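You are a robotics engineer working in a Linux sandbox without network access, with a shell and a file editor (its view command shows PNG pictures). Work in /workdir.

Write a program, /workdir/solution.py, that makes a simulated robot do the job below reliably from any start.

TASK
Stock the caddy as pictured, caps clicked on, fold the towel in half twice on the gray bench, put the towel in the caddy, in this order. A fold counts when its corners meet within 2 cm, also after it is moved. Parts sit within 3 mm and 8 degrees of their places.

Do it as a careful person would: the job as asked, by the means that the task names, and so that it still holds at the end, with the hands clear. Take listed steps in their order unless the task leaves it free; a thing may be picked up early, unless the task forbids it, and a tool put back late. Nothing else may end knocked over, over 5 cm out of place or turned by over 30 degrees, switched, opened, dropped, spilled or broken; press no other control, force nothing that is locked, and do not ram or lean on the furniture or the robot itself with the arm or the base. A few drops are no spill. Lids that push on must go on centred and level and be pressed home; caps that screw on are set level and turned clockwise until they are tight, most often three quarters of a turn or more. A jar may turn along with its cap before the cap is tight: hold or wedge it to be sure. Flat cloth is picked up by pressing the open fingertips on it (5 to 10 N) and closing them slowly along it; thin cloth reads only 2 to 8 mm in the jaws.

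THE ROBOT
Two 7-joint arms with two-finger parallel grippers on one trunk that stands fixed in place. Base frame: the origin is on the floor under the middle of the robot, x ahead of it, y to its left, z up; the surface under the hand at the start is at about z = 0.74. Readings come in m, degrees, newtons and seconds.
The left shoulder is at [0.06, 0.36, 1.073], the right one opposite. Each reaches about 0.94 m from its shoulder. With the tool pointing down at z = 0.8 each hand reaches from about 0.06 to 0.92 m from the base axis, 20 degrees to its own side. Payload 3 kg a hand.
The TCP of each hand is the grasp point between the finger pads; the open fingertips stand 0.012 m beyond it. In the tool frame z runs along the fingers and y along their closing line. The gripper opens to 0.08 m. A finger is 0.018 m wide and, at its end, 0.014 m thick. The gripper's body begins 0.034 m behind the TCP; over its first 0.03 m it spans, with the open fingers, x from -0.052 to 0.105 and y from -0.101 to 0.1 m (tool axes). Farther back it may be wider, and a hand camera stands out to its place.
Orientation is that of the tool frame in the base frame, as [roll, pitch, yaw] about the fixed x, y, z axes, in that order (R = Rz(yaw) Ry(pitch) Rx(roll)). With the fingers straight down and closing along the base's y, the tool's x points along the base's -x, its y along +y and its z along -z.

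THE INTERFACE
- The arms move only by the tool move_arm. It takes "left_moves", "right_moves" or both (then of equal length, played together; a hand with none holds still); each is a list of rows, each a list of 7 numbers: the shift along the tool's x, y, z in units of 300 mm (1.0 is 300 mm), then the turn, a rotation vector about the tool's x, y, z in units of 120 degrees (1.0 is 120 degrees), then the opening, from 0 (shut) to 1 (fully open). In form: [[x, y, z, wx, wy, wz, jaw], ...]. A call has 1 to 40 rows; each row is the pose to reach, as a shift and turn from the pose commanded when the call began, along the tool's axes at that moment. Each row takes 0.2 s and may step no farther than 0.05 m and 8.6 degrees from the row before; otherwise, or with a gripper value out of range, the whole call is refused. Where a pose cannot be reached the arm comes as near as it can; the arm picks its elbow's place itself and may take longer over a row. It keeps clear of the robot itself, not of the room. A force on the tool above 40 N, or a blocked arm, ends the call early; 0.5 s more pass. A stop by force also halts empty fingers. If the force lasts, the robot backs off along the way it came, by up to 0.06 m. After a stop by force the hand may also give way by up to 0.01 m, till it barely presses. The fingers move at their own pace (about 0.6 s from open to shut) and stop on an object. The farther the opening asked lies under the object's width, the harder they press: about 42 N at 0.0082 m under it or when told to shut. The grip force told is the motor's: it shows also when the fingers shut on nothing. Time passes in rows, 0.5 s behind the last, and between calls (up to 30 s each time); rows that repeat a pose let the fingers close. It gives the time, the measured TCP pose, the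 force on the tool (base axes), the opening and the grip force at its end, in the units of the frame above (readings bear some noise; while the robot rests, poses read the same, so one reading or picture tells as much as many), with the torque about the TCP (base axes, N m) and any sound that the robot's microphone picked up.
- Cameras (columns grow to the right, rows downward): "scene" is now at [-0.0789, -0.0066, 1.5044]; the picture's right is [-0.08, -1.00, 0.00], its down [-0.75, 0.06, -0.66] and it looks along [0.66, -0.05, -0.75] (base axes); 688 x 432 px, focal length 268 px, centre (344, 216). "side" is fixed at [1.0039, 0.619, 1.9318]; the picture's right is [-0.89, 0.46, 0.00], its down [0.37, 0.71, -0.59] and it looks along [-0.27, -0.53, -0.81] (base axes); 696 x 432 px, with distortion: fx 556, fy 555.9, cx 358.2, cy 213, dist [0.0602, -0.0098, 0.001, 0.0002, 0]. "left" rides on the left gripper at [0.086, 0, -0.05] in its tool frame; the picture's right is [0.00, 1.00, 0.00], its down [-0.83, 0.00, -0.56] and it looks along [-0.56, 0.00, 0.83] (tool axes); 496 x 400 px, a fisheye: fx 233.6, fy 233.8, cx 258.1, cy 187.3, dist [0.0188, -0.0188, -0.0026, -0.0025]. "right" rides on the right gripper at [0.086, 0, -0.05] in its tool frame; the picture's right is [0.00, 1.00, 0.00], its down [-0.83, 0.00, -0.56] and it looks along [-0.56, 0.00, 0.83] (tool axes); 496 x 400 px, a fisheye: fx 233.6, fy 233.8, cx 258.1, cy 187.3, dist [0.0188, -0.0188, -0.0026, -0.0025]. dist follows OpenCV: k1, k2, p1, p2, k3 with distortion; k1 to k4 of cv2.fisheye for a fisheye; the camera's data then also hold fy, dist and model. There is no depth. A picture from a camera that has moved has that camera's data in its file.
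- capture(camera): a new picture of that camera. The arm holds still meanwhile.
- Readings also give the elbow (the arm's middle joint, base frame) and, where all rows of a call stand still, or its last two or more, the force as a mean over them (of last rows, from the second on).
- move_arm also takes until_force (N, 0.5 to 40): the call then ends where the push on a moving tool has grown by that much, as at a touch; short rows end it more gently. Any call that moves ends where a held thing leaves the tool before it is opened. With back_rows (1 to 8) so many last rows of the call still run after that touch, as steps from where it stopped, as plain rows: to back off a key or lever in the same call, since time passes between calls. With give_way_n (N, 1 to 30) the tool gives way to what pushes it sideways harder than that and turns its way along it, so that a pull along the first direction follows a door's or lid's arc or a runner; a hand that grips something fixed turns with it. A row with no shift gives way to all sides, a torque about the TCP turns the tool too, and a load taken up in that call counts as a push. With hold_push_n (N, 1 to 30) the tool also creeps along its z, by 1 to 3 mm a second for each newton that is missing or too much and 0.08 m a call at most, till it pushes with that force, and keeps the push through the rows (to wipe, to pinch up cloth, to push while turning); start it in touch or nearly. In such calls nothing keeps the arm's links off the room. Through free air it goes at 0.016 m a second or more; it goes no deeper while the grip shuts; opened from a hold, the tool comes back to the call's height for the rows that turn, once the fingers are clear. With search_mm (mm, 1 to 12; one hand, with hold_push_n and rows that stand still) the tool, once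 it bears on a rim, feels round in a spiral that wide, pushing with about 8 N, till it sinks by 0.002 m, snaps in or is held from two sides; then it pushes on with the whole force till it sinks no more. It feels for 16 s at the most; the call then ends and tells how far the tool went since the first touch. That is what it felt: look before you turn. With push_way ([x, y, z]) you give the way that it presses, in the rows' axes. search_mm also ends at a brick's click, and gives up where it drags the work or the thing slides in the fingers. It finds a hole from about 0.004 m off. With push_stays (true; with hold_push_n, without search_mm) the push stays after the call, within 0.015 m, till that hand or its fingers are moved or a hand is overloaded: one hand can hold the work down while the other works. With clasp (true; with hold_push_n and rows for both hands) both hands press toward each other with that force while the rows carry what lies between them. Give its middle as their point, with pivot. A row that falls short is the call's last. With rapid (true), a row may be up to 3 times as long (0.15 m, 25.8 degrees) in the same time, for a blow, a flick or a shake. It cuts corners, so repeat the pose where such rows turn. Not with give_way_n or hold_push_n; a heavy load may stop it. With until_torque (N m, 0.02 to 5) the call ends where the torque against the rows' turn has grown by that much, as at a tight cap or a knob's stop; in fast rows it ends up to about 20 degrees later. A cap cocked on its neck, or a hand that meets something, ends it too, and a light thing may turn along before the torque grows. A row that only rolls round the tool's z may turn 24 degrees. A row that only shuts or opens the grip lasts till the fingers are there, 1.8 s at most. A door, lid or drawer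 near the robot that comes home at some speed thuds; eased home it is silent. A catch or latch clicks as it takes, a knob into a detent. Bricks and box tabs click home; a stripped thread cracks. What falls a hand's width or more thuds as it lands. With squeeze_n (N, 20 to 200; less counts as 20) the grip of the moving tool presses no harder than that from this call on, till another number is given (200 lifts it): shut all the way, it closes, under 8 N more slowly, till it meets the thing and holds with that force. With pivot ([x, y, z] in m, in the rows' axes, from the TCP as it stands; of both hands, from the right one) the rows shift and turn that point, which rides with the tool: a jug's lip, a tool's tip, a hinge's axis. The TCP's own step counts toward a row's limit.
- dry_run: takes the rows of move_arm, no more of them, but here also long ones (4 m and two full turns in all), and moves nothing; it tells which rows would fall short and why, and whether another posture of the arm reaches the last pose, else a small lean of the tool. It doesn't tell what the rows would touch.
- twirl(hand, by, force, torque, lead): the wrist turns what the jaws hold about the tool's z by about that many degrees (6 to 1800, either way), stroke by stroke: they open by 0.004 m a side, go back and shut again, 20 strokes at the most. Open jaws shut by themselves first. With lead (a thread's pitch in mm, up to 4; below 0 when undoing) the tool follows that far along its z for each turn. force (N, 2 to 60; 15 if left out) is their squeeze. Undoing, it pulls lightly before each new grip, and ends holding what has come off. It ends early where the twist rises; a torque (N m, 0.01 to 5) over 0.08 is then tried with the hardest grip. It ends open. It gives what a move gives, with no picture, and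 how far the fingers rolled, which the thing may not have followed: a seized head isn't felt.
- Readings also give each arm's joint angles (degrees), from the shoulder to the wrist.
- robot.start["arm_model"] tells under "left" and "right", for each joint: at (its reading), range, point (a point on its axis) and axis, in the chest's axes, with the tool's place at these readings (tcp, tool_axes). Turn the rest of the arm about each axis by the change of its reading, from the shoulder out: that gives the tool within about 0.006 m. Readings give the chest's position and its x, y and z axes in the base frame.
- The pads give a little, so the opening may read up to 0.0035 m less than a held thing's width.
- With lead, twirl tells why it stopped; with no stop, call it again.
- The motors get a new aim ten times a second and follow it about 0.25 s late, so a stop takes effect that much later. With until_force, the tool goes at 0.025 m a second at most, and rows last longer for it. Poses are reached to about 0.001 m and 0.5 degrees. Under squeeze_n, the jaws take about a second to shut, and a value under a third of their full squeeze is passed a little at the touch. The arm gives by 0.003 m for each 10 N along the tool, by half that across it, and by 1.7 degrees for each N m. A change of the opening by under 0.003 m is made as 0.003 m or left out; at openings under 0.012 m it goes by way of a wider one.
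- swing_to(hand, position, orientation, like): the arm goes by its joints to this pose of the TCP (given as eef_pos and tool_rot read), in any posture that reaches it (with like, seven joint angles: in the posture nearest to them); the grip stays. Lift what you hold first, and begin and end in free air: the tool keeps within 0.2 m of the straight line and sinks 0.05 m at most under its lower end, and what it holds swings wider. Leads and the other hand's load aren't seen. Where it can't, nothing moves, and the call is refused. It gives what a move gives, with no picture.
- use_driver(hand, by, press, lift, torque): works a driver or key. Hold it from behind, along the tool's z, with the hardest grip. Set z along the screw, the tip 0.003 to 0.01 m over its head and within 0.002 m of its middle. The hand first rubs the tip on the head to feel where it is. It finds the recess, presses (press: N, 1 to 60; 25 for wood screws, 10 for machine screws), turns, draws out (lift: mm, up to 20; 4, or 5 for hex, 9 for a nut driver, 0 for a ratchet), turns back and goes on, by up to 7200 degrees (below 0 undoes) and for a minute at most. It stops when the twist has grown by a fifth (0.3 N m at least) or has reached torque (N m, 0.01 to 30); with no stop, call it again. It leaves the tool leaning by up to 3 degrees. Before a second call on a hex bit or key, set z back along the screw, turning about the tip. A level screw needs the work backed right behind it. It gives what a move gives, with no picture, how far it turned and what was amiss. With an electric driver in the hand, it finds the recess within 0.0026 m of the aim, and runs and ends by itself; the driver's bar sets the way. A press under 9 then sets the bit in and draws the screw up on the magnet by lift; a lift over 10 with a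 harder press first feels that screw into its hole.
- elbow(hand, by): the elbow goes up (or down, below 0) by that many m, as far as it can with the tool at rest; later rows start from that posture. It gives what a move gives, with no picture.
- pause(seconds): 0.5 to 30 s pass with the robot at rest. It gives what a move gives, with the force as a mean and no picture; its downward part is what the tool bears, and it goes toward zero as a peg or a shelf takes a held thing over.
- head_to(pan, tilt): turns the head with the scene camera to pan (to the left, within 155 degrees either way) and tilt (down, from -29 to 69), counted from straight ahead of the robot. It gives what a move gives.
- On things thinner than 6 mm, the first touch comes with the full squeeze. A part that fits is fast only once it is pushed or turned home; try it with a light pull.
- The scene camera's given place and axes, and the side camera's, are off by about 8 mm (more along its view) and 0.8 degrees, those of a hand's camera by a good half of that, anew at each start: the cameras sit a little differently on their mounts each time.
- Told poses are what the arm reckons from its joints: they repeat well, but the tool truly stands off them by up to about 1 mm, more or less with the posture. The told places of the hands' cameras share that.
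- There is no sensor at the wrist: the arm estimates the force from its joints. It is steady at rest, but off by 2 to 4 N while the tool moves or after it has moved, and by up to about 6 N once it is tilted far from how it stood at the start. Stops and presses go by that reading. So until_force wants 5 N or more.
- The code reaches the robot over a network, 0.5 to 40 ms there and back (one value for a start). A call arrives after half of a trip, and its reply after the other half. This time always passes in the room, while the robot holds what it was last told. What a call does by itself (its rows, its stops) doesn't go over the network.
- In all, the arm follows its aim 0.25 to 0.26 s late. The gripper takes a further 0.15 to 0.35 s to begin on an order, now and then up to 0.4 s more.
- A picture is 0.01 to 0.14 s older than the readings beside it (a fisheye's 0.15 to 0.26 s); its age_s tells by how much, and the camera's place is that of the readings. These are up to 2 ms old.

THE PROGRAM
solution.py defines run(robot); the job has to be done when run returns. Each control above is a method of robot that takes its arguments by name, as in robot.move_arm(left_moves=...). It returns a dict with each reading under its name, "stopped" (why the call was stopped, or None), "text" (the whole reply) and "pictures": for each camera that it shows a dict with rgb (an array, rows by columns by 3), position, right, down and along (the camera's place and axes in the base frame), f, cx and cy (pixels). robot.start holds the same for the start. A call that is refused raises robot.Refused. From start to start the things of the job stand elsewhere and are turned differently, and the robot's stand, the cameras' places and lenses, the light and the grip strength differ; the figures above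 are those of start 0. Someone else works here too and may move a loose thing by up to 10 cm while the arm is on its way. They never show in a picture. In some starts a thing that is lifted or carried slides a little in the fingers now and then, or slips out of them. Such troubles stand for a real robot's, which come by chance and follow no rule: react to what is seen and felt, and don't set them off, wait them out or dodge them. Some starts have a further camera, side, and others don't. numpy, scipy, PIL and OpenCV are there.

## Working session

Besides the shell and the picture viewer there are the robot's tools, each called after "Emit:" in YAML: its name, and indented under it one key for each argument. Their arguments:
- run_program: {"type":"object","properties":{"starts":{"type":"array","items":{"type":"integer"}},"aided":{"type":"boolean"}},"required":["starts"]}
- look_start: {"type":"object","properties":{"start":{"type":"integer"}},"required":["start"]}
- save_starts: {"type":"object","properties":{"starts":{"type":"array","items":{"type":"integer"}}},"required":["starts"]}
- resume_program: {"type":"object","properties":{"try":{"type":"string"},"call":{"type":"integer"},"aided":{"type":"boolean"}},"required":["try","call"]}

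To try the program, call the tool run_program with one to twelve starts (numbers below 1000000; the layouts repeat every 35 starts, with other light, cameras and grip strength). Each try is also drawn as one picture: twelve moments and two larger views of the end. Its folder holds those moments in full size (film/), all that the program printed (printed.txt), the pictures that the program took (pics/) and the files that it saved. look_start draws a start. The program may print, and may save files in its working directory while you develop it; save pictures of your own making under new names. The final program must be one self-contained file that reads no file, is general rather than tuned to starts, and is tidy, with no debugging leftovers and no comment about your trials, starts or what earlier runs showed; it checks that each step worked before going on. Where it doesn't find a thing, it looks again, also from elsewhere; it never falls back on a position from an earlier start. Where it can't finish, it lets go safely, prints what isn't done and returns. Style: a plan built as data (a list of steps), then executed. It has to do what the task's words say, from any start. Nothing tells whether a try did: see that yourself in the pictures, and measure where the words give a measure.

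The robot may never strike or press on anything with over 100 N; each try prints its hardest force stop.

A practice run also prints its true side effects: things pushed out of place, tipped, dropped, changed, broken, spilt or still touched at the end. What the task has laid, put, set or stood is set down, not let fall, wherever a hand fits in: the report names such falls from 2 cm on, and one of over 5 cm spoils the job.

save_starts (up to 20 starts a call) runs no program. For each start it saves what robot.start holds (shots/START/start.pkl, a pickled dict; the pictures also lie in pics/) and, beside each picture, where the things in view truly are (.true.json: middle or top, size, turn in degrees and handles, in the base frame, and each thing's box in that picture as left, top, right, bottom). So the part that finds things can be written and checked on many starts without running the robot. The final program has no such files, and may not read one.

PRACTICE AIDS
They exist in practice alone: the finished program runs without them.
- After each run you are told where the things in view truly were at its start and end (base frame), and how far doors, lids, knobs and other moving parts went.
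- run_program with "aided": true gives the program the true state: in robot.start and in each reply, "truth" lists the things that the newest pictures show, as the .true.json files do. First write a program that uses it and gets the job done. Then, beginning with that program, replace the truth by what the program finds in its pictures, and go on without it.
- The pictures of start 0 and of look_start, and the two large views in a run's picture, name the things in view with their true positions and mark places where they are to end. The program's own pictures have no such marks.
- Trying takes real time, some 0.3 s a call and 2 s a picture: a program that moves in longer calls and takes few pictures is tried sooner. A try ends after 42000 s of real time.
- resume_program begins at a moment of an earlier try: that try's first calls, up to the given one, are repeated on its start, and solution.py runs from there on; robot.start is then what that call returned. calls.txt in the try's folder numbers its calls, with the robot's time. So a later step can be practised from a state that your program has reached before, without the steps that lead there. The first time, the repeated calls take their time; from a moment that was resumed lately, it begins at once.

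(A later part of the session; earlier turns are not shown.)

```bash
cd /workdir && cat src/f_stock.py
```

```text
# ---------------------------------------------------------------- looking around

# Where each hand looks, from the towel's middle: (ahead, to the left), yaw, tilt, distance.
GOODS_TOUR = [((-0.04, 0.31), 0, 10, 0.29), ((-0.04, 0.31), -90, 10, 0.29), ((-0.04, 0.29), -175, 15, 0.29),
              ((-0.06, 0.12), -170, 0, 0.23), ((0.0, 0.1), -85, 20, 0.24), ((-0.08, 0.14), 0, 0, 0.23)]
CADDY_TOUR = [((-0.04, -0.03), 0, 10, 0.29), ((-0.02, -0.03), 90, 10, 0.29), ((0.0, -0.05), 175, 15, 0.29),
              ((-0.08, -0.25), 170, 0, 0.23), ((0.0, -0.25), 85, 20, 0.24), ((-0.08, -0.25), 0, 0, 0.23)]
FLAT = (0.006, 0.006, 0.0002, 0.2, 0.2, 6)
SURE = 5


class Lookout:
    """Finds things with the cameras and takes the hands about above them."""

    def __init__(self, robot):
        self.body = Body(robot)
        self.scene = Scene(self.body.arms)
        self.held = None

    def go(self, goals, jaw=None):
        paths = [[self.body.tcp(hand), *self.body.route(hand, goal, 0)] for hand, goal in goals.items()]
        self.body.travel(goals, max(self.scene.headroom(path, self.held) for path in paths), jaw)

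    def parking(self, hand):
        return pose((0.38, 0.5 * SIDE[hand], 1.05), down(-60 * SIDE[hand]))

    def make_way(self, hand):
        """Parks the other hand."""
        other = OTHER[hand]
        if not self.body.is_at(other, self.parking(other)):
            self.go({other: self.parking(other)}, OPEN)

    def tour(self, tours):
        """The hands' views from each of their stations."""
        views = {hand: [] for hand in tours}
        for stations in zip(*tours.values()):
            self.go({hand: self.scene.viewpoint(hand, self.scene.middle + (*offset, 0), *how)
                     for hand, (offset, *how) in zip(tours, stations)}, OPEN)
            for hand in tours:
                views[hand].append(self.body.look(hand))
        return views

    def look_at(self, hand, target, yaw, tilt=0, distance=0.2):
        self.make_way(hand)
        self.go({hand: self.scene.viewpoint(hand, target, yaw, tilt, distance)}, None if self.held else OPEN)
        return self.body.look(hand)

    def find_towel(self):
        """Finds the towel, about which the work lies, with the head's camera."""
        robot = self.body.robot
        for pan, tilt in (None, None), (0, 45), (-25, 45), (25, 45), (0, 60):
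            if pan is not None:
                self.body.travel({hand: self.parking(hand) for hand in HANDS}, 1.0)
                robot.head_to(pan=pan, tilt=tilt)
            view = View(robot.capture(camera="scene")["pictures"]["scene"])
            grid = np.mgrid[0.1:1.1:0.01, -0.8:0.8:0.01, BENCH:1].transpose(1, 2, 3, 0)[:, :, 0]
            orange = view.sample("orange", grid)
            votes = 2 * ndimage.uniform_filter(orange, 32) - ndimage.uniform_filter(orange, 42)
            if votes.max() > 0.9:
                self.scene.middle = grid.reshape(-1, 3)[votes.argmax()]
                self.scene.towel.place = pose(self.scene.middle + 0.001 * Z, UPRIGHT)
                return
        raise Trouble("the towel is not in sight")

    def survey(self):
        """Sights the hand cameras in and finds everything."""
        views = self.tour({"left": GOODS_TOUR, "right": CADDY_TOUR})
        for hand in HANDS:
            if not self.body.mount[hand].any():
                self.body.mount[hand] = calibrate(views[hand])
                views[hand] = [view.corrected(self.body.mount[hand]) for view in views[hand]]
        scene = self.scene
        self.find_flat(scene.towel, views["left"][3:] + views["right"][:3], scene.middle, 0.12)
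        self.find_leaflet(views["left"][3:] + views["right"][:3])
        self.find_flat(scene.board, views["left"][:3], scene.middle + 0.32 * Y, 0.14)
        self.find_flat(scene.tub, views["left"][:3], scene.middle + (0.15, 0.48, 0), 0.18)
        if not self.find_flat(scene.caddy, views["right"][3:], scene.middle - 0.33 * Y, 0.12):
            self.find_caddy()
        scene.move_caddy(scene.caddy.place)
        loose = [thing for thing in scene.goods if thing.seat is None]
        for thing in loose:
            thing.place = None
        self.find_loose(loose, views["left"], (-0.23, 0.0), (0.27, 0.62))
        self.find_loose([thing for thing in loose if thing.place is None], views["right"], (-0.23, -0.55), (0.27, 0.1))
        for thing in loose:
            if thing.place is not None and (thing.kind is CAP or (thing.kind is BOTTLE and tilt_of(thing.place) < 5)):
                thing.doubt = 180

    def find_flat(self, thing, views, near, span):
        place, share = hunt(thing.kind, thing.colour, views, near, span)
        if share > thing.kind.sure:
            thing.place = place
        return share > thing.kind.sure

    def find_leaflet(self, views):
        """Finds the line of the leaflet's foot, then its ends."""
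        place = hunt(LEAFLET, "white", views, self.scene.middle + 0.305 * X, 0.065)[0]
        shifts = np.outer(np.arange(-0.15, 0.15, 0.004), place[:3, 1])
        place = shifted(place, shifts[contrast(LEAFLET.shape, "white", views, place, shifts, 0.005).argmax()])
        place, share = refine(LEAFLET.shape, "white", views, place, FLAT)
        if share > LEAFLET.sure:
            self.scene.leaflet.place = place

    def find_caddy(self):
        near = self.scene.middle - 0.33 * Y if self.scene.caddy.place is None else self.scene.caddy.place[:3, 3]
        views = []
        for yaw in 90, 0, 160:
            views.append(self.unhidden(self.look_at("right", near - 0.05 * X, yaw, 10, 0.28)))
            if self.find_flat(self.scene.caddy, views, near, 0.14):
                return self.scene.move_caddy(self.scene.caddy.place)
        raise Trouble("the caddy is not in sight")

    def unhidden(self, view, but=None):
        """The view without what is held and what stands in the caddy."""
        if self.held:
            view = view.without(apply(view.tool @ inverse(self.held.grasp), self.held.thing.kind.shape.cloud))
        for thing in self.scene.goods:
            if thing.seat is not None and thing is not but:
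                view = view.without(thing.cloud())
        return view

    def find_loose(self, things, views, low, high):
        """Looks for the things between two corners, counted from the towel's middle."""
        scene, fits = self.scene, {}
        for thing in things:
            kind, colour = thing.kind, thing.colour
            if colour not in fits:
                spots = blobs(colour, views, scene.middle[:2] + low, scene.middle[:2] + high, 0.03 if kind is CAP else 0.05)
                fits[colour] = [hunt(kind, colour, views, spot, 0.032 if kind is BOTTLE else 0.016) for spot in spots]
            taken = [t.place[:3, 3] for t in scene.goods if t.place is not None and t is not thing]
            free = [(place, share) for place, share in fits[colour]
                    if share > kind.sure and all(norm((place[:3, 3] - p)[:2]) > 0.015 for p in taken)]
            if free:
                self.note(thing, max(free, key=lambda fit: fit[1])[0], views)

    def note(self, thing, place, views):
        """Takes down a loose thing's place, with the way that a cap opens or a label faces."""
        place = refine(thing.kind.shape, thing.colour, views, self.scene.settled(thing.kind, place), FLAT, reaches=(3, 2))[0]
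        thing.place, thing.doubt = self.scene.settled(thing.kind, place), 0
        if thing.kind is CAP:
            place, evidence = hollow_end_down(thing.place, views)
            thing.place, thing.doubt = self.scene.settled(CAP, place), 180 * (evidence < 0.6)
        if thing.kind is BOTTLE and tilt_of(thing.place) < 5:
            thing.place, thing.doubt = label_forward(thing.place, thing.colour, views)

    def look_around(self, thing, hand):
        """Finds a thing anew near where it was, from two sides, or three while its label or hollow is unseen."""
        near, views = thing.place[:3, 3], []
        corner = (near - self.scene.middle)[:2]
        facing = bearing(-self.body.tcp(hand)[:3, 0])
        yaws = bearing(near - self.body.arms[hand].base) + np.array([-55, 55, -150 * SIDE[hand]])
        for yaw in sorted(yaws[:2], key=lambda yaw: abs(wrap(yaw - facing))) + [yaws[2]]:
            views.append(self.unhidden(self.look_at(hand, near, yaw, -15 if thing.kind is BOTTLE else -5, 0.2)))
            if len(views) > 1:
                thing.place = None
                self.find_loose([thing], views, corner - 0.13, corner + 0.13)
                if thing.place is not None and thing.doubt <= SURE:
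                    return
        if thing.place is None:
            raise Trouble(f"the {thing.name} is not where it was")
        thing.doubt *= thing.doubt > 2 * SURE


# ---------------------------------------------------------------- stocking the caddy

CAP_ON_NECK = 0.0405
SQUEEZE = {BOTTLE: 30, BLOCK: 30, CAP: 200}
MEETING = np.array([0.45, 0.0, 1.0])
STILL = (0.001, 0.001, 0.0002, 0.2, 0.2, 0.5)


class Stocker(Lookout):
    """Brings the goods to their seats, by way of a free spot where one grip will not do."""

    def seat_of(self, thing, bottle):
        """Where the thing belongs, in the base frame."""
        if bottle:
            return pose(bottle.place[:3, 3] + CAP_ON_NECK * Z, UPRIGHT)
        spot = (*POCKETS[thing.colour], BAY[2] + thing.kind.lift(UPRIGHT))
        return self.scene.caddy.place @ pose(spot, turn(Z, 180 if thing.kind is BOTTLE else 90))

    def stock(self, name, on=None):
        thing, bottle = self.scene.named(name), on and self.scene.named(on)
        for moves in range(8):
            if thing.place is None:
                raise Trouble(f"the {name} is not in sight")
            if thing.seat is not None:
                return self.press_cap(thing) if bottle else self.check_seat(thing)
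            if thing.doubt > SURE:
                self.look_around(thing, self.scene.nearer_hand(thing.place[:3, 3]))
            carry, finish = self.next_carry(thing, bottle, bold=moves > 0)
            if self.pick(carry):
                finish(carry)
        raise Trouble(f"the {name} cannot be brought to its seat")

    def next_carry(self, thing, bottle, bold):
        """The next move toward the seat and its second half; if bold, an awkward grip comes before a mere change of spot."""
        scene, seat = self.scene, self.seat_of(thing, bottle)
        turns = {BOTTLE: [0], BLOCK: [0, 180], CAP: ROUND}[thing.kind]
        if thing.doubt <= SURE:
            carry = scene.plan(thing, ["right"], lambda spin: [seat @ spun(Z, a - spin * (len(turns) > 2)) for a in turns], 15)
            if carry:
                return carry, lambda carry: self.insert(carry, bottle)
        if thing.kind is CAP and tilt_of(thing.place) > 125:
            for awkward, hand in itertools.product((False, True), HANDS):
                carry = scene.plan(thing, [hand], lambda spin: [thing.place], awkward=awkward)
                if carry:
                    return carry, self.turn_over
        others = [t for t in scene.goods if t is not thing and t.seat is None and t.place is not None]
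        others = [t for t in others if norm(t.place[:3, 3] - thing.place[:3, 3]) < 0.13]
        others.sort(key=lambda t: norm(t.place[:3, 3] - thing.place[:3, 3]))
        ways = [(thing, 0, False)] + [(thing, 0, True)] * bold + [(thing, 90, False), (thing, 0, True), (thing, 90, True)]
        ways += [(t, lean, awkward) for awkward in (False, True) for t in others for lean in (0, 90, 180)]
        for mover, lean, awkward in ways:
            leans = [side + off for side in {lean, wrap(-lean)} for off in ((0, -7, 7, -14, 14) if mover.kind is CAP else (0,))]
            for spots in filter(len, scene.free_spots(mover, ready=mover is thing and lean == 0)):
                carry = scene.plan(mover, HANDS, scene.stage(mover, spots, leans), awkward=awkward)
                if carry:
                    return carry, self.set_down
        raise Trouble(f"no grip is free on the {thing.name}")

    def pick(self, carry):
        """Takes the thing, unless a last look shows it elsewhere than planned."""
        body, thing, hand = self.body, carry.thing, carry.hand
        self.make_way(hand)
        self.scene.shunned[hand].append(thing.place @ carry.reach)
        self.go({hand: backed(thing.place @ carry.reach, 0.1)}, carry.opening)
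        self.scene.shunned[hand].pop()
        place, share = refine(thing.kind.shape, thing.colour, [body.look(hand)], thing.place, FLAT)
        if share < 0.7 * thing.kind.sure or norm(place[:3, 3] - thing.place[:3, 3]) > 0.005:
            self.look_around(thing, hand)
            return False
        tool = place @ carry.reach
        body.move({hand: backed(tool, 0.065)})
        if body.move({hand: tool}, until_force=9) or norm(body.tcp(hand)[:3, 3] - tool[:3, 3]) > 0.003:
            body.move({hand: backed(tool, 0.1)})
            raise Trouble(f"something is in the way to the {thing.name}")
        body.move({hand: tool}, jaw=0, rows=3, squeeze_n=SQUEEZE[thing.kind])
        self.held = carry
        self.check_grip()
        body.shift([hand], 0.02 * Z, step=0.01)
        self.check_grip()
        return True

    def check_grip(self):
        if abs(self.body.width(self.held.hand) + 0.001 - self.held.width) > 0.004:
            raise Trouble(f"the {self.held.thing.name} is not in the grip")

    def bring(self, aim):
        """Carries the held thing to the pose that aim() gives for its grip; returns the view from there."""
        for _ in range(4):
            try:
                self.go({self.held.hand: aim()})
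                return self.look_at_grip()
            except Trouble:
                self.look_at_grip()
        raise Trouble(f"the {self.held.thing.name} cannot be carried there")

    def look_at_grip(self):
        """A view that tells whether the held thing has slid in the fingers."""
        carry, thing = self.held, self.held.thing
        view = self.body.look(carry.hand)
        self.check_grip()
        guess = view.tool @ inverse(carry.grasp)
        place, share = in_fingers(thing.kind.shape, view, guess)
        slid = (place[:3, 3] - guess[:3, 3]) @ view.tool[:3, :3]
        if share > 0.45 and (abs(slid[0]) > 0.004 or angle_between(place, guess) > 6):
            guess = place
        elif share > 0.45 and abs(slid[2]) > 0.002:
            guess = shifted(guess, slid[2] * view.tool[:3, 2])
        if thing.kind is BOTTLE and tilt_of(guess) < 20:
            place, doubt = label_forward(guess, thing.colour, [view])
            if doubt < 4 and angle_between(place, guess) < 30:
                guess = place
        carry.grasp = inverse(guess) @ view.tool
        return view

    def let_go(self):
        carry, hand = self.held, self.held.hand
        carry.thing.place = self.body.tcp(hand) @ inverse(carry.grasp)
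        self.body.move({hand: self.body.tcp(hand)}, jaw=carry.width + 0.01)
        self.held = None
        self.body.shift([hand], 0.07 * Z, step=0.015)

    def set_down(self, carry):
        """Sets the held thing down at the carry's goal without pressing it, and finds it there."""
        body, hand, thing = self.body, carry.hand, carry.thing
        planned = carry.goal @ carry.grasp

        def aim(above):
            tool = planned
            if thing.kind is not CAP and tilt_of(carry.goal) < 10:
                lean = np.cross((tool @ inverse(carry.grasp))[:3, 2], Z) @ tool[:3, 1]
                tool = tool @ spun(Y, np.degrees(lean))
            lowest = min(apply(tool @ inverse(carry.grasp), thing.kind.shape.cloud)[:, 2].min(),
                         corners_of(hand_parts(0, carry.opening), tool)[:, 2].min())
            return shifted(tool, (self.scene.ground(carry.goal[:3, 3]) + above - lowest) * Z)

        self.bring(lambda: aim(0.03))
        body.move({hand: aim(0.01)}, step=0.01)
        body.move({hand: aim(0.002)}, step=0.002, until_force=5)
        self.let_go()
        self.look_around(thing, hand)

    def turn_over(self, carry):
        """Passes the held cap to the other hand, which takes it crosswise from its closed end and sets it down."""
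        body, scene, cap, giver = self.body, self.scene, carry.thing, carry.hand
        taker = OTHER[giver]
        giving, taking = (turn(Y, roll) @ down(90 * SIDE[hand], 90) for hand, roll in ((giver, -45), (taker, -135)))

        def offer():
            return pose(MEETING, giving @ turn(Y, -np.degrees(np.arctan2(carry.grasp[2, 0], carry.grasp[2, 2]))))

        def take(short):
            return backed(pose((body.tcp(giver) @ inverse(carry.grasp))[:3, 3], taking), short)

        self.bring(offer)
        self.go({giver: offer()})
        self.go({taker: take(0.1)}, carry.width + 0.022)
        self.look_at_grip()
        body.move({taker: take(0.04)})
        if body.move({taker: take(0.007)}, until_force=9):
            body.move({taker: take(0.1)})
            raise Trouble(f"the {cap.name} cannot be passed on")
        body.move({taker: body.tcp(taker)}, jaw=0, rows=3, squeeze_n=SQUEEZE[CAP])
        if abs(body.width(taker) + 0.001 - carry.width) > 0.004:
            body.move({taker: body.tcp(taker)}, jaw=carry.width + 0.022)
            body.move({taker: take(0.1)})
            raise Trouble(f"the {cap.name} cannot be passed on")
        body.move({giver: body.tcp(giver)}, jaw=carry.width + 0.02)
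        body.move({giver: backed(body.tcp(giver), 0.1)}, step=0.02)
        grasp = pose(0.007 * Z, down())
        self.held = carry = Carry(cap, taker, grasp, grasp, carry.width, carry.width + 0.01, None)
        self.make_way(taker)
        for spots in filter(len, scene.free_spots(cap, ready=True)):
            goals = np.array(scene.stage(cap, spots, [0])(0))
            cost = scene.cost_of(taker, goals @ grasp, carry.width, [cap])[0]
            if np.isfinite(cost.min()):
                carry.goal = goals[cost.argmin()]
                return self.set_down(carry)
        raise Trouble(f"no spot is free for the {cap.name}")

    def aside(self):
        """A free spot for the held thing, in reach of the hand that holds it."""
        hard, soft = self.scene.free_spots(self.held.thing, ready=self.held.hand == "right")
        return next((spot for spot in hard if norm((spot - self.body.arms[self.held.hand].base)[:2]) < 0.76), soft[0])

    def insert(self, carry, bottle):
        """Sets the held thing into its pocket or onto its bottle."""
        body, scene, thing, hand = self.body, self.scene, carry.thing, carry.hand
        depth = 0.012 if bottle else POCKET_DEPTH
        turn_in_seat = inverse(self.seat_of(thing, bottle)) @ carry.goal

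        def aim(above):
            return shifted(self.seat_of(thing, bottle) @ turn_in_seat @ carry.grasp, above * Z)

        view = self.bring(lambda: aim(0.04 if bottle else 0.1))
        place, share = refine(CADDY.shape, "white", [self.unhidden(view)], scene.caddy.place, FLAT)
        if share > CADDY.sure:
            scene.move_caddy(place)
        else:
            self.find_caddy()
            self.bring(lambda: aim(0.04 if bottle else 0.1))
        for _ in range(2):
            if not np.isfinite(scene.cost_of(hand, aim(0)[None], carry.width, [thing, bottle])[0][0]):
                break
            body.move({hand: aim(depth + 0.015)})
            view = self.look_at_grip()
            if bottle:
                bottle.place = refine(BOTTLE.shape, bottle.colour, [self.unhidden(view, bottle)], bottle.place, STILL)[0]
            else:
                scene.move_caddy(refine(CADDY.shape, "white", [self.unhidden(view)], scene.caddy.place, STILL)[0])
            body.move({hand: aim(depth + 0.003)}, step=0.01)
            body.heard.clear()
            body.move({hand: aim(-0.003)}, step=0.002, until_force=6)
            downward = (-body.tcp(hand)[2, :3]).tolist()
            if body.tcp(hand)[2, 3] - aim(0)[2, 3] > 0.004:
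                body.move({hand: body.tcp(hand)}, hold_push_n=8, search_mm=4, push_way=downward)
            self.check_grip()
            if body.tcp(hand)[2, 3] - aim(0)[2, 3] < 0.004:
                if bottle and not body.heard:
                    body.move({hand: body.tcp(hand)}, rows=8, hold_push_n=28, push_way=downward)
                self.let_go()
                thing.seat = inverse(scene.caddy.place) @ self.seat_of(thing, bottle)
                return scene.move_caddy(scene.caddy.place)
            body.shift([hand], 0.015 * Z, step=0.005)
        raise Trouble(f"the {thing.name} does not go in")

    def check_seat(self, thing):
        view = self.unhidden(self.look_at("right", thing.place[:3, 3], 0, 20, 0.2), thing)
        place, share = refine(thing.kind.shape, thing.colour, [view], thing.place, FLAT)
        if share < 0.7 * thing.kind.sure or norm(place[:3, 3] - thing.place[:3, 3]) > 0.005:
            thing.seat = None
            raise Trouble(f"the {thing.name} is not in its seat")

    def press_cap(self, cap):
        """Presses the cap with both fingertips unless it has been heard to click."""
        body = self.body
        top = pose(cap.place[:3, 3] + 0.02 * Z, body.tcp("right")[:3, :3])
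        for _ in range(2):
            if "snap" in body.heard:
                return
            self.go({"right": shifted(top, 0.015 * Z)}, 0.013)
            body.move({"right": shifted(top, -0.004 * Z)}, until_force=6)
            body.move({"right": body.tcp("right")}, rows=10, hold_push_n=30)
            body.shift(["right"], 0.04 * Z, step=0.01)
        if "snap" not in body.heard:
            cap.seat = None
            raise Trouble(f"the {cap.name} does not click")

    def free_hands(self):
        """Lets go of what is held at a free spot, and raises the hands."""
        body = self.body
        if self.held and body.width(self.held.hand) > 0.008:
            hand = self.held.hand
            body.shift([hand], 0.03 * Z, step=0.01)
            above = pose(self.aside() + 0.13 * Z, body.tcp(hand)[:3, :3])
            body.move({hand: body.route(hand, above, 0.96)})
            body.shift([hand], -0.115 * Z, until_force=5)
            self.let_go()
        self.held = None
        for hand in HANDS:
            body.rise(hand, 0.93)

    def look_again(self):
        if self.scene.middle is not None:
            self.survey()
```

```bash
cd /workdir && cat src/g_cloth.py src/h_plan.py
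```

```text
# ---------------------------------------------------------------- the towel

SHEET, STRIP, PACKET = (0.342, 0.342), (0.346, 0.166), (0.172, 0.168)
HOLD = 0.136
ONE_LAYER, TWO_LAYERS = 0.0012, 0.003


class Outline:
    """The towel from above; its corners are the near right, far right, far left and near left one along a way."""

    def __init__(self, rim, way):
        angle = cv2.minAreaRect(rim[:, :2].astype(np.float32))[2]
        along = heading(bearing(way) + wrap(angle - bearing(way), 90))
        diagonals = [a * along + b * right_of(along) for a, b in ((-1, 1), (1, 1), (1, -1), (-1, -1))]
        self.rim, self.along = rim, along
        self.corners = np.array([rim[np.argsort(rim @ diagonal)[-3:]].mean(0) for diagonal in diagonals])
        self.middle = self.corners.mean(0)
        self.sides = np.roll(self.corners, -1, 0) - self.corners
        self.spine = level(self.sides[1] - self.sides[3])

    def off(self, points):
        """How far each point lies from the outline's straight sides."""
        return abs(np.max([(points - corner) @ right_of(unit(side)) for corner, side in zip(self.corners, self.sides)], 0))

    def misfit(self, size):
        """How far the towel is from a rectangle of that length and width."""
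        return max(abs(norm(self.sides) - np.tile(size, 2)).max(), np.percentile(self.off(self.rim), 98))

    def fits(self, size):
        return self.misfit(size) < 0.028


def over(point, z, camera, lean=(0, 0, 0)):
    """Fingers down over a point, the camera toward one side, the wrist leaning by lean (degrees, as a vector)."""
    return pose(at_height(point, z), turn(np.cross(Z, lean), 1) @ down(bearing(-camera)))


def right_of(way):
    return np.cross(way, Z)


def by_hand(pairs):
    return {hand: [pair[hand] for pair in pairs] for hand in pairs[0]}


def on_spine(middle, z, along, lean=0):
    """Both hands on the line of the first fold, the left one ahead, their wrists leaning to its left."""
    return {hand: over(middle + SIDE[hand] * HOLD * along, z, SIDE[hand] * along, -lean * right_of(along)) for hand in HANDS}


def swinging(sheet, middle, along, share):
    """The hands on their way with the hanging towel, from over where it lay to where laying begins."""
    way = heading(bearing(sheet.spine) + share * (bearing(along) - bearing(sheet.spine)))
    point = sheet.middle + share * (middle + 0.11 * right_of(along) - sheet.middle)
    return on_spine(point, 0.935 - 0.01 * share, way, 35 * share ** 2)


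def laying(middle, along, share):
    """The hands on their way as they draw the hanging towel out into a strip with that middle."""
    sunk = min(share / 0.81, 1)
    return on_spine(middle + (0.11 - 0.19 * share) * right_of(along), 0.925 - 0.15 * sunk, along, 35 - 20 * sunk)


def across_strip(edge, z, along, lean=0, apart=0.0, left_higher=0.0):
    """Both hands across the strip from a point of its open edge, their wrists leaning along it."""
    out = right_of(along)
    return {"right": over(edge - (0.024 - apart) * out, z, out, lean * along),
            "left": over(edge - (0.121 + apart) * out - 0.0075 * along, z + left_higher, -out, lean * along - 18 * out)}


class Folder(Stocker):
    """Folds the towel and lays it in the caddy."""

    def __init__(self, robot):
        super().__init__(robot)
        self.cloth = None

    def see_towel(self, height=0.002):
        """Takes the towel's outline from two sides, at about that height over the bench."""
        near, way = (self.scene.middle, X) if self.cloth is None else (self.cloth.middle, self.cloth.along)
        for yaws in (45, 135), (0, 90, 170):
            views = [self.unhidden(self.look_at("right", at_height(near, BENCH), yaw, 22, 0.3)) for yaw in yaws]
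            rim = np.vstack([view.on_plane(view.outline("orange")[0], BENCH + height) for view in views])
            if len(rim) > 200:
                self.cloth = Outline(rim, way)
                if norm((self.cloth.middle - near)[:2]) < 0.05:
                    return self.cloth
                near = self.cloth.middle
        raise Trouble("the towel is not in sight")

    def expect(self, middle, along):
        self.cloth.middle, self.cloth.along = middle, along

    def approach(self, goals, jaw):
        """Brings the hands over the towel and makes sure that it still lies where it was seen."""
        self.go(goals, jaw)
        view = self.unhidden(self.body.look("right"))
        rim = view.on_plane(view.outline("orange")[0], self.cloth.middle[2])
        if len(rim) < 20 or np.percentile(self.cloth.off(rim[norm(rim - view.eye) < 0.3]), 80) > 0.016:
            raise Trouble("the towel is not where it was")

    def run(self, pairs, step):
        stopped = self.body.move(by_hand(pairs), step=step)
        if stopped:
            raise Trouble(stopped)

    def touch_down(self, hand):
        tool = self.body.tcp(hand)
        if not self.body.move({hand: shifted(tool, (BENCH + 0.002 - tool[2, 3]) * Z)}, step=0.002, until_force=5):
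            raise Trouble(f"the {hand} hand does not feel the towel")

    def pinch(self, hands, force, drift=np.zeros(3)):
        """Shuts the fingers slowly along the cloth; with a drift, one finger stays put and the other comes that way."""
        body = self.body
        opening = body.jaw[hands[0]]
        jaws = [*np.linspace(opening, 0.012, 12)[1:], 0, 0, 0, 0]
        ways = [drift * (opening - max(jaw, 0.003)) / 2 for jaw in [opening] + jaws[:-1]]
        paths = {hand: [shifted(body.tcp(hand), way) for way in ways] for hand in hands}
        if body.play(paths, jaws, hold_push_n=force, squeeze_n=200):
            body.move({hand: pose(at_height(path[-1][:3, 3], body.tcp(hand)[2, 3]), path[-1][:3, :3])
                       for hand, path in paths.items()}, jaw=0, rows=4, hold_push_n=force)

    def check_pinch(self, hands, least):
        if min(self.body.width(hand) for hand in hands) < least:
            raise Trouble("the towel is not in the grip")

    def press(self, point, camera, force, jaw, rows):
        """Presses the right fingertips on the towel."""
        self.make_way("right")
        self.go({"right": over(point, BENCH + 0.045, camera)}, jaw)
        self.touch_down("right")
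        self.body.move({"right": self.body.tcp("right")}, rows=rows, hold_push_n=force)

    def slide_towel(self, goal, angle):
        """Slides the folded towel's middle to the goal under the open fingertips, and turns it by the angle."""
        body, scene, start = self.body, self.scene, self.cloth.middle
        yaws = np.arange(-90, 271, 10)
        tools = np.array([[pose(at_height(start + (goal - start) * s, BENCH + 0.018), down(yaw + angle * s))
                           for s in np.linspace(0, 1, 5)] for yaw in yaws])
        room, q = scene.room("right", tools.reshape(-1, 4, 4))
        whole = abs(np.diff(q[:, 6].reshape(-1, 5))).max(1) < 2
        gap = gap_to(hand_parts(0, OPEN)[3:], tools.reshape(-1, 4, 4), scene.obstacles()).reshape(-1, 5).min(1)
        yaw = yaws[np.argmax(np.minimum(room.reshape(-1, 5).min(1), 1500 * gap) * whole)]
        self.press(start, -heading(yaw), 5.5, OPEN, 3)
        body.move({"right": pose(at_height(goal, body.tcp("right")[2, 3]), down(yaw + angle / 2) @ turn(Z, -angle / 2))},
                  rows=max(10, abs(angle) / 5), step=0.01, hold_push_n=5.5)
        body.shift(["right"], 0.07 * Z, step=0.015)
        self.expect(goal, turn(Z, angle) @ self.cloth.along)

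    def strip_place(self):
        """Where the strip is best laid, and along which way, for both folds to be in reach and clear of everything."""
        scene = self.scene
        options = [(scene.middle + (x, y, 0), heading(angle)) for angle in range(0, 46, 5)
                   for x in np.arange(-0.07, 0.001, 0.01) for y in np.arange(-0.02, 0.081, 0.02)]
        points = scene.obstacles()
        feet, tall = spatial.cKDTree(points[:, :2]), points[points[:, 2] > BOARD_TOP + 0.002]
        pairs, costs = [], []
        for middle, along in options:
            out = right_of(along)
            edge = middle + 0.083 * out
            pairs += [swinging(self.cloth, middle, along, share) for share in (0.75, 1)] + [laying(middle, along, 1.15)]
            pairs += [across_strip(edge + ahead * along, 0.76, along) for ahead in (0.152, -0.12, -0.2)]
            swept = np.array([middle + a * along + b * out for a in (-0.175, 0.175) for b in (-0.085, 0.085, 0.125)])
            overhang = scene.middle[0] - 0.2 - swept[:2, 0]
            costs.append(ramp(feet.query(swept[:, :2])[0].min(), 0.035, 0.01) + 5 * (scene.ground(swept).max() > BENCH + 0.005)
                         + ramp(overhang[0], 0, 0.04) + 5 * ramp(overhang[1], -0.02, 0) + abs(bearing(along) - 15) / 60)
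        for hand, tools in by_hand(pairs).items():
            room = scene.room(hand, np.array(tools))[0].reshape(len(options), -1).min(1)
            gap = gap_to(hand_parts(0, 0.06), np.array(tools), tall).reshape(len(options), -1).min(1)
            costs = costs + 2 * ramp(room, 20, 0) ** 2 + np.maximum(-room, 0) / 5 + 10 * ramp(gap, 0.03, 0) ** 2
        return options[np.argmin(costs)]

    def fold_once(self):
        """Lifts the towel by its middle line, so that it hangs in half, and draws it out into a strip."""
        sheet = self.cloth
        if sheet.fits(STRIP):
            return
        if not sheet.fits(SHEET):
            raise Trouble("the towel does not lie flat")
        middle, along = self.strip_place()
        self.approach(on_spine(sheet.middle, BENCH + 0.1, sheet.spine), 0.045)
        self.run([on_spine(sheet.middle, BENCH + 0.022, sheet.spine)], 0.02)
        for hand in HANDS:
            self.touch_down(hand)
        self.pinch(HANDS, 6)
        self.check_pinch(HANDS, ONE_LAYER)
        self.run([swinging(sheet, middle, along, 0)], 0.02)
        self.check_pinch(HANDS, ONE_LAYER)
        self.run([swinging(sheet, middle, along, s) for s in np.linspace(0, 1, 9)[1:]], 0.02)
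        self.expect(middle, along)
        self.run([laying(middle, along, s) for s in np.linspace(0, 1, 13)[1:]], 0.025)
        self.body.play(by_hand([laying(middle, along, s) for s in np.linspace(1, 1.16, 7)[1:]]), np.linspace(0, OPEN, 7)[1:])
        self.run([on_spine(middle - 0.12 * right_of(along), 0.855, along)], 0.02)
        if not self.see_towel(0.004).fits(STRIP):
            raise Trouble("the towel is not folded in half")

    def fold_again(self):
        """Pinches up the strip's far end with both hands and lays it on the near end."""
        body, strip = self.body, self.cloth
        if strip.fits(PACKET):
            return
        if not strip.fits(STRIP):
            raise Trouble("the towel does not lie folded in half")
        near, far = strip.corners[:2]
        along = level(far - near)
        out = right_of(along)
        self.approach(across_strip(far - 0.05 * along, 0.9, along, 3, apart=0.05), 0.058)
        self.run([across_strip(far - 0.0195 * along, z, along, 3, apart) for z, apart in ((0.84, 0.015), (0.77, 0))], 0.03)
        self.note_('=before')
        for hand in HANDS:
            self.touch_down(hand)
        self.pinch(HANDS, 10, -along)
        self.note_('pinch')
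        self.check_pinch(HANDS, TWO_LAYERS)
        start, low = far - 0.047 * along, body.tcp("right")[2, 3]
        end = near + TUNE["short"] * along + TUNE["lat"] * out
        rise = 0.35 * norm(end - start)
        self.run([across_strip(start + (end - start) * (1 - np.cos(np.pi * s)) / 2,
                               low + (0.772 - low) * s + rise * np.sin(np.pi * s), along, -10 * s)
                  for s in np.linspace(0, 1, 17)[1:]], 0.02)
        self.note_('held')
        opening = [across_strip(end - 0.025 * s * along, 0.772, along, 10 * s - 10) for s in np.linspace(0, 1, 7)]
        sweep = [across_strip(end - (0.025 + 0.05 * s) * along, 0.772 - 0.008 * min(2 * s, 1), along, left_higher=0.01 * min(2 * s, 1))
                 for s in np.linspace(0, 1, 8)[1:]]
        sweep += [across_strip(end - 0.075 * along, z, along) for z in (0.79, 0.82, 0.86)]
        body.play(by_hand(opening), [*np.linspace(0, 0.05, 7)[1:], 0.05])
        self.note_('open')
        body.play(by_hand(sweep), [0.05] * len(sweep))
        self.run([across_strip(end - 0.05 * along, 0.92, along, apart=0.05)], 0.04)
        self.expect(near + 0.085 * (along - out), along)
        self.note_('swept')
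        self.smooth(near, along)
        if not self.see_towel(0.007).fits(PACKET):
            raise Trouble("the towel is not folded in four")

    def smooth(self, corner, along):
        """Strokes the top layer out toward the open corner, and presses that flat."""
        out = right_of(along)
        self.make_way("right")
        self.go({"right": over(corner + 0.11 * along - 0.025 * out, BENCH + 0.045, out)}, 0)
        for z in 0.762, 0.7595:
            self.run([{"right": over(corner + ahead * along - 0.025 * out, height, out)}
                      for ahead, height in ((0.11, 0.785), (0.1, z), (0.0, z), (0.0, 0.785))], 0.012)
            self.note_('iron')
        self.press(corner + 0.01 * along - 0.016 * out, out, 10, 0, 5)
        self.body.shift(["right"], 0.06 * Z, step=0.02)
        self.note_('flap')

    def bay(self):
        """The middle of the caddy's bay, and the caddy's way ahead and to the right."""
        ahead = level(self.scene.caddy.place[:3, 0])
        return apply(self.scene.caddy.place, BAY), ahead, right_of(ahead)

    def in_bay(self):
        return np.all(abs(apply(inverse(self.scene.caddy.place), self.cloth.corners) - BAY)[:, :2] < BAY_SIZE / 2)

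    def line_up(self):
        """Slides the folded towel next to the caddy, with its closed corner ahead."""
        self.find_caddy()
        bay, _, inward = self.bay()
        for attempt in range(3):
            goal = bay - 0.26 * inward
            angle = 60 - (bearing(self.cloth.corners[2] - self.cloth.middle) - bearing(inward) + 60) % 360
            if norm((self.cloth.middle - goal)[:2]) < 0.02 and abs(angle) < 12:
                return
            self.slide_towel(goal, angle)
            self.see_towel(0.006)
            self.note_('slid')
        raise Trouble("the towel does not slide to the caddy")

    def draw_in(self):
        """Draws the folded towel by its closed corner over the caddy's rim."""
        body, rim = self.body, self.cloth.rim
        bay, ahead, inward = self.bay()
        if norm((self.cloth.middle - bay)[:2]) < 0.05:
            return
        depth = (rim - bay) @ inward
        chord = (rim[abs(depth - depth.max() + 0.02) < 0.004] - bay) @ ahead
        line = bay + ahead * (chord.min() + chord.max()) / 2
        grip = line + (np.sort(depth)[-3] - 0.008) * inward
        self.approach({"right": over(grip, BENCH + 0.08, inward)}, OPEN)
        self.run([{"right": over(grip, BENCH + 0.035, inward)}], 0.02)
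        self.touch_down("right")
        self.pinch(["right"], 5)
        self.check_pinch(["right"], ONE_LAYER)
        self.note_('grip')
        last = bay + 0.08 * inward + 0.04 * ahead
        path = [(grip + 0.015 * inward, 0.795, 0), (line - 0.03 * inward, 0.795, 10),
                (0.4 * (line - 0.03 * inward) + 0.6 * last, 0.795, 20)]
        path = [stage for stage in path if (stage[0] - grip) @ inward > 0] + [(last, 0.772, 20)]
        self.run([{"right": over(point, z, turn(Z, yaw) @ inward, 15 * turn(Z, yaw) @ inward)} for point, z, yaw in path], 0.012)
        self.note_('in')
        body.move({"right": body.tcp("right")}, jaw=0.06, rows=4)
        body.move({"right": over(last, 0.86, turn(Z, 20) @ inward)}, step=0.015)
        self.expect(bay, turn(Z, 20) @ self.cloth.along)
        self.see_towel(0.014)
        self.note_('rel')
        if norm((self.cloth.middle - bay)[:2]) > 0.05:
            raise Trouble("the towel has not come along")

    def square_up(self):
        """Turns and slides the towel till it lies flat within the bay."""
        bay, ahead, _ = self.bay()
        self.slide_towel(bay, wrap(bearing(ahead) - bearing(self.cloth.along) - 15, 90) + 15)
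        self.see_towel(0.012)
        self.note_('END')
        if not (self.cloth.fits(PACKET) and self.in_bay()):
            raise Trouble("the towel does not lie folded in the bay")

    def free_hands(self):
        """Lays down any cloth in the fingers, too."""
        body = self.body
        hands = [hand for hand in HANDS if self.cloth is not None and body.jaw[hand] < 0.01]
        if hands:
            body.shift(hands, Z * min(BENCH + 0.04 - min(body.tcp(hand)[2, 3] for hand in hands), 0), step=0.01)
            body.shift(hands, np.zeros(3), jaw=0.058, rows=4)
        super().free_hands()

    def look_again(self):
        if self.cloth is None:
            super().look_again()
        else:
            self.see_towel(0.005)

    def note_(self, tag):
        pass


TUNE = {"short": 0.0505, "lat": 0.002}


# ---------------------------------------------------------------- the job

PLAN = [
    ("find the work", Folder.find_towel),
    ("look the bench over", Folder.survey),
    ("stock the polish bottle", Folder.stock, "polish bottle"),
    ("stock the cleaner bottle", Folder.stock, "cleaner bottle"),
    ("cap the polish bottle", Folder.stock, "first cap", "polish bottle"),
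    ("cap the cleaner bottle", Folder.stock, "second cap", "cleaner bottle"),
    ("stock the red block", Folder.stock, "red block"),
    ("stock the blue block", Folder.stock, "blue block"),
    ("look at the towel", Folder.see_towel),
    ("fold the towel in half", Folder.fold_once),
    ("fold it in half again", Folder.fold_again),
    ("slide it next to the caddy", Folder.line_up),
    ("draw it into the caddy", Folder.draw_in),
    ("lay it flat in the bay", Folder.square_up),
]
TRIES = 4


def carry_out(worker, what, step, *arguments):
    """Tries a step, each time after the first with free hands and a new look; tells whether it is done."""
    for attempt in range(TRIES):
        try:
            if attempt:
                worker.free_hands()
                worker.look_again()
            step(worker, *arguments)
            return True
        except (Trouble, worker.body.robot.Refused) as trouble:
            print(f"{what}: {trouble}")
    return False


def run(robot):
    worker = Folder(robot)
    undone = list(itertools.dropwhile(lambda step: carry_out(worker, *step), PLAN))
    worker.free_hands()
    print("Not done: " + ", ".join(step[0] for step in undone) if undone else "Done.")
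```

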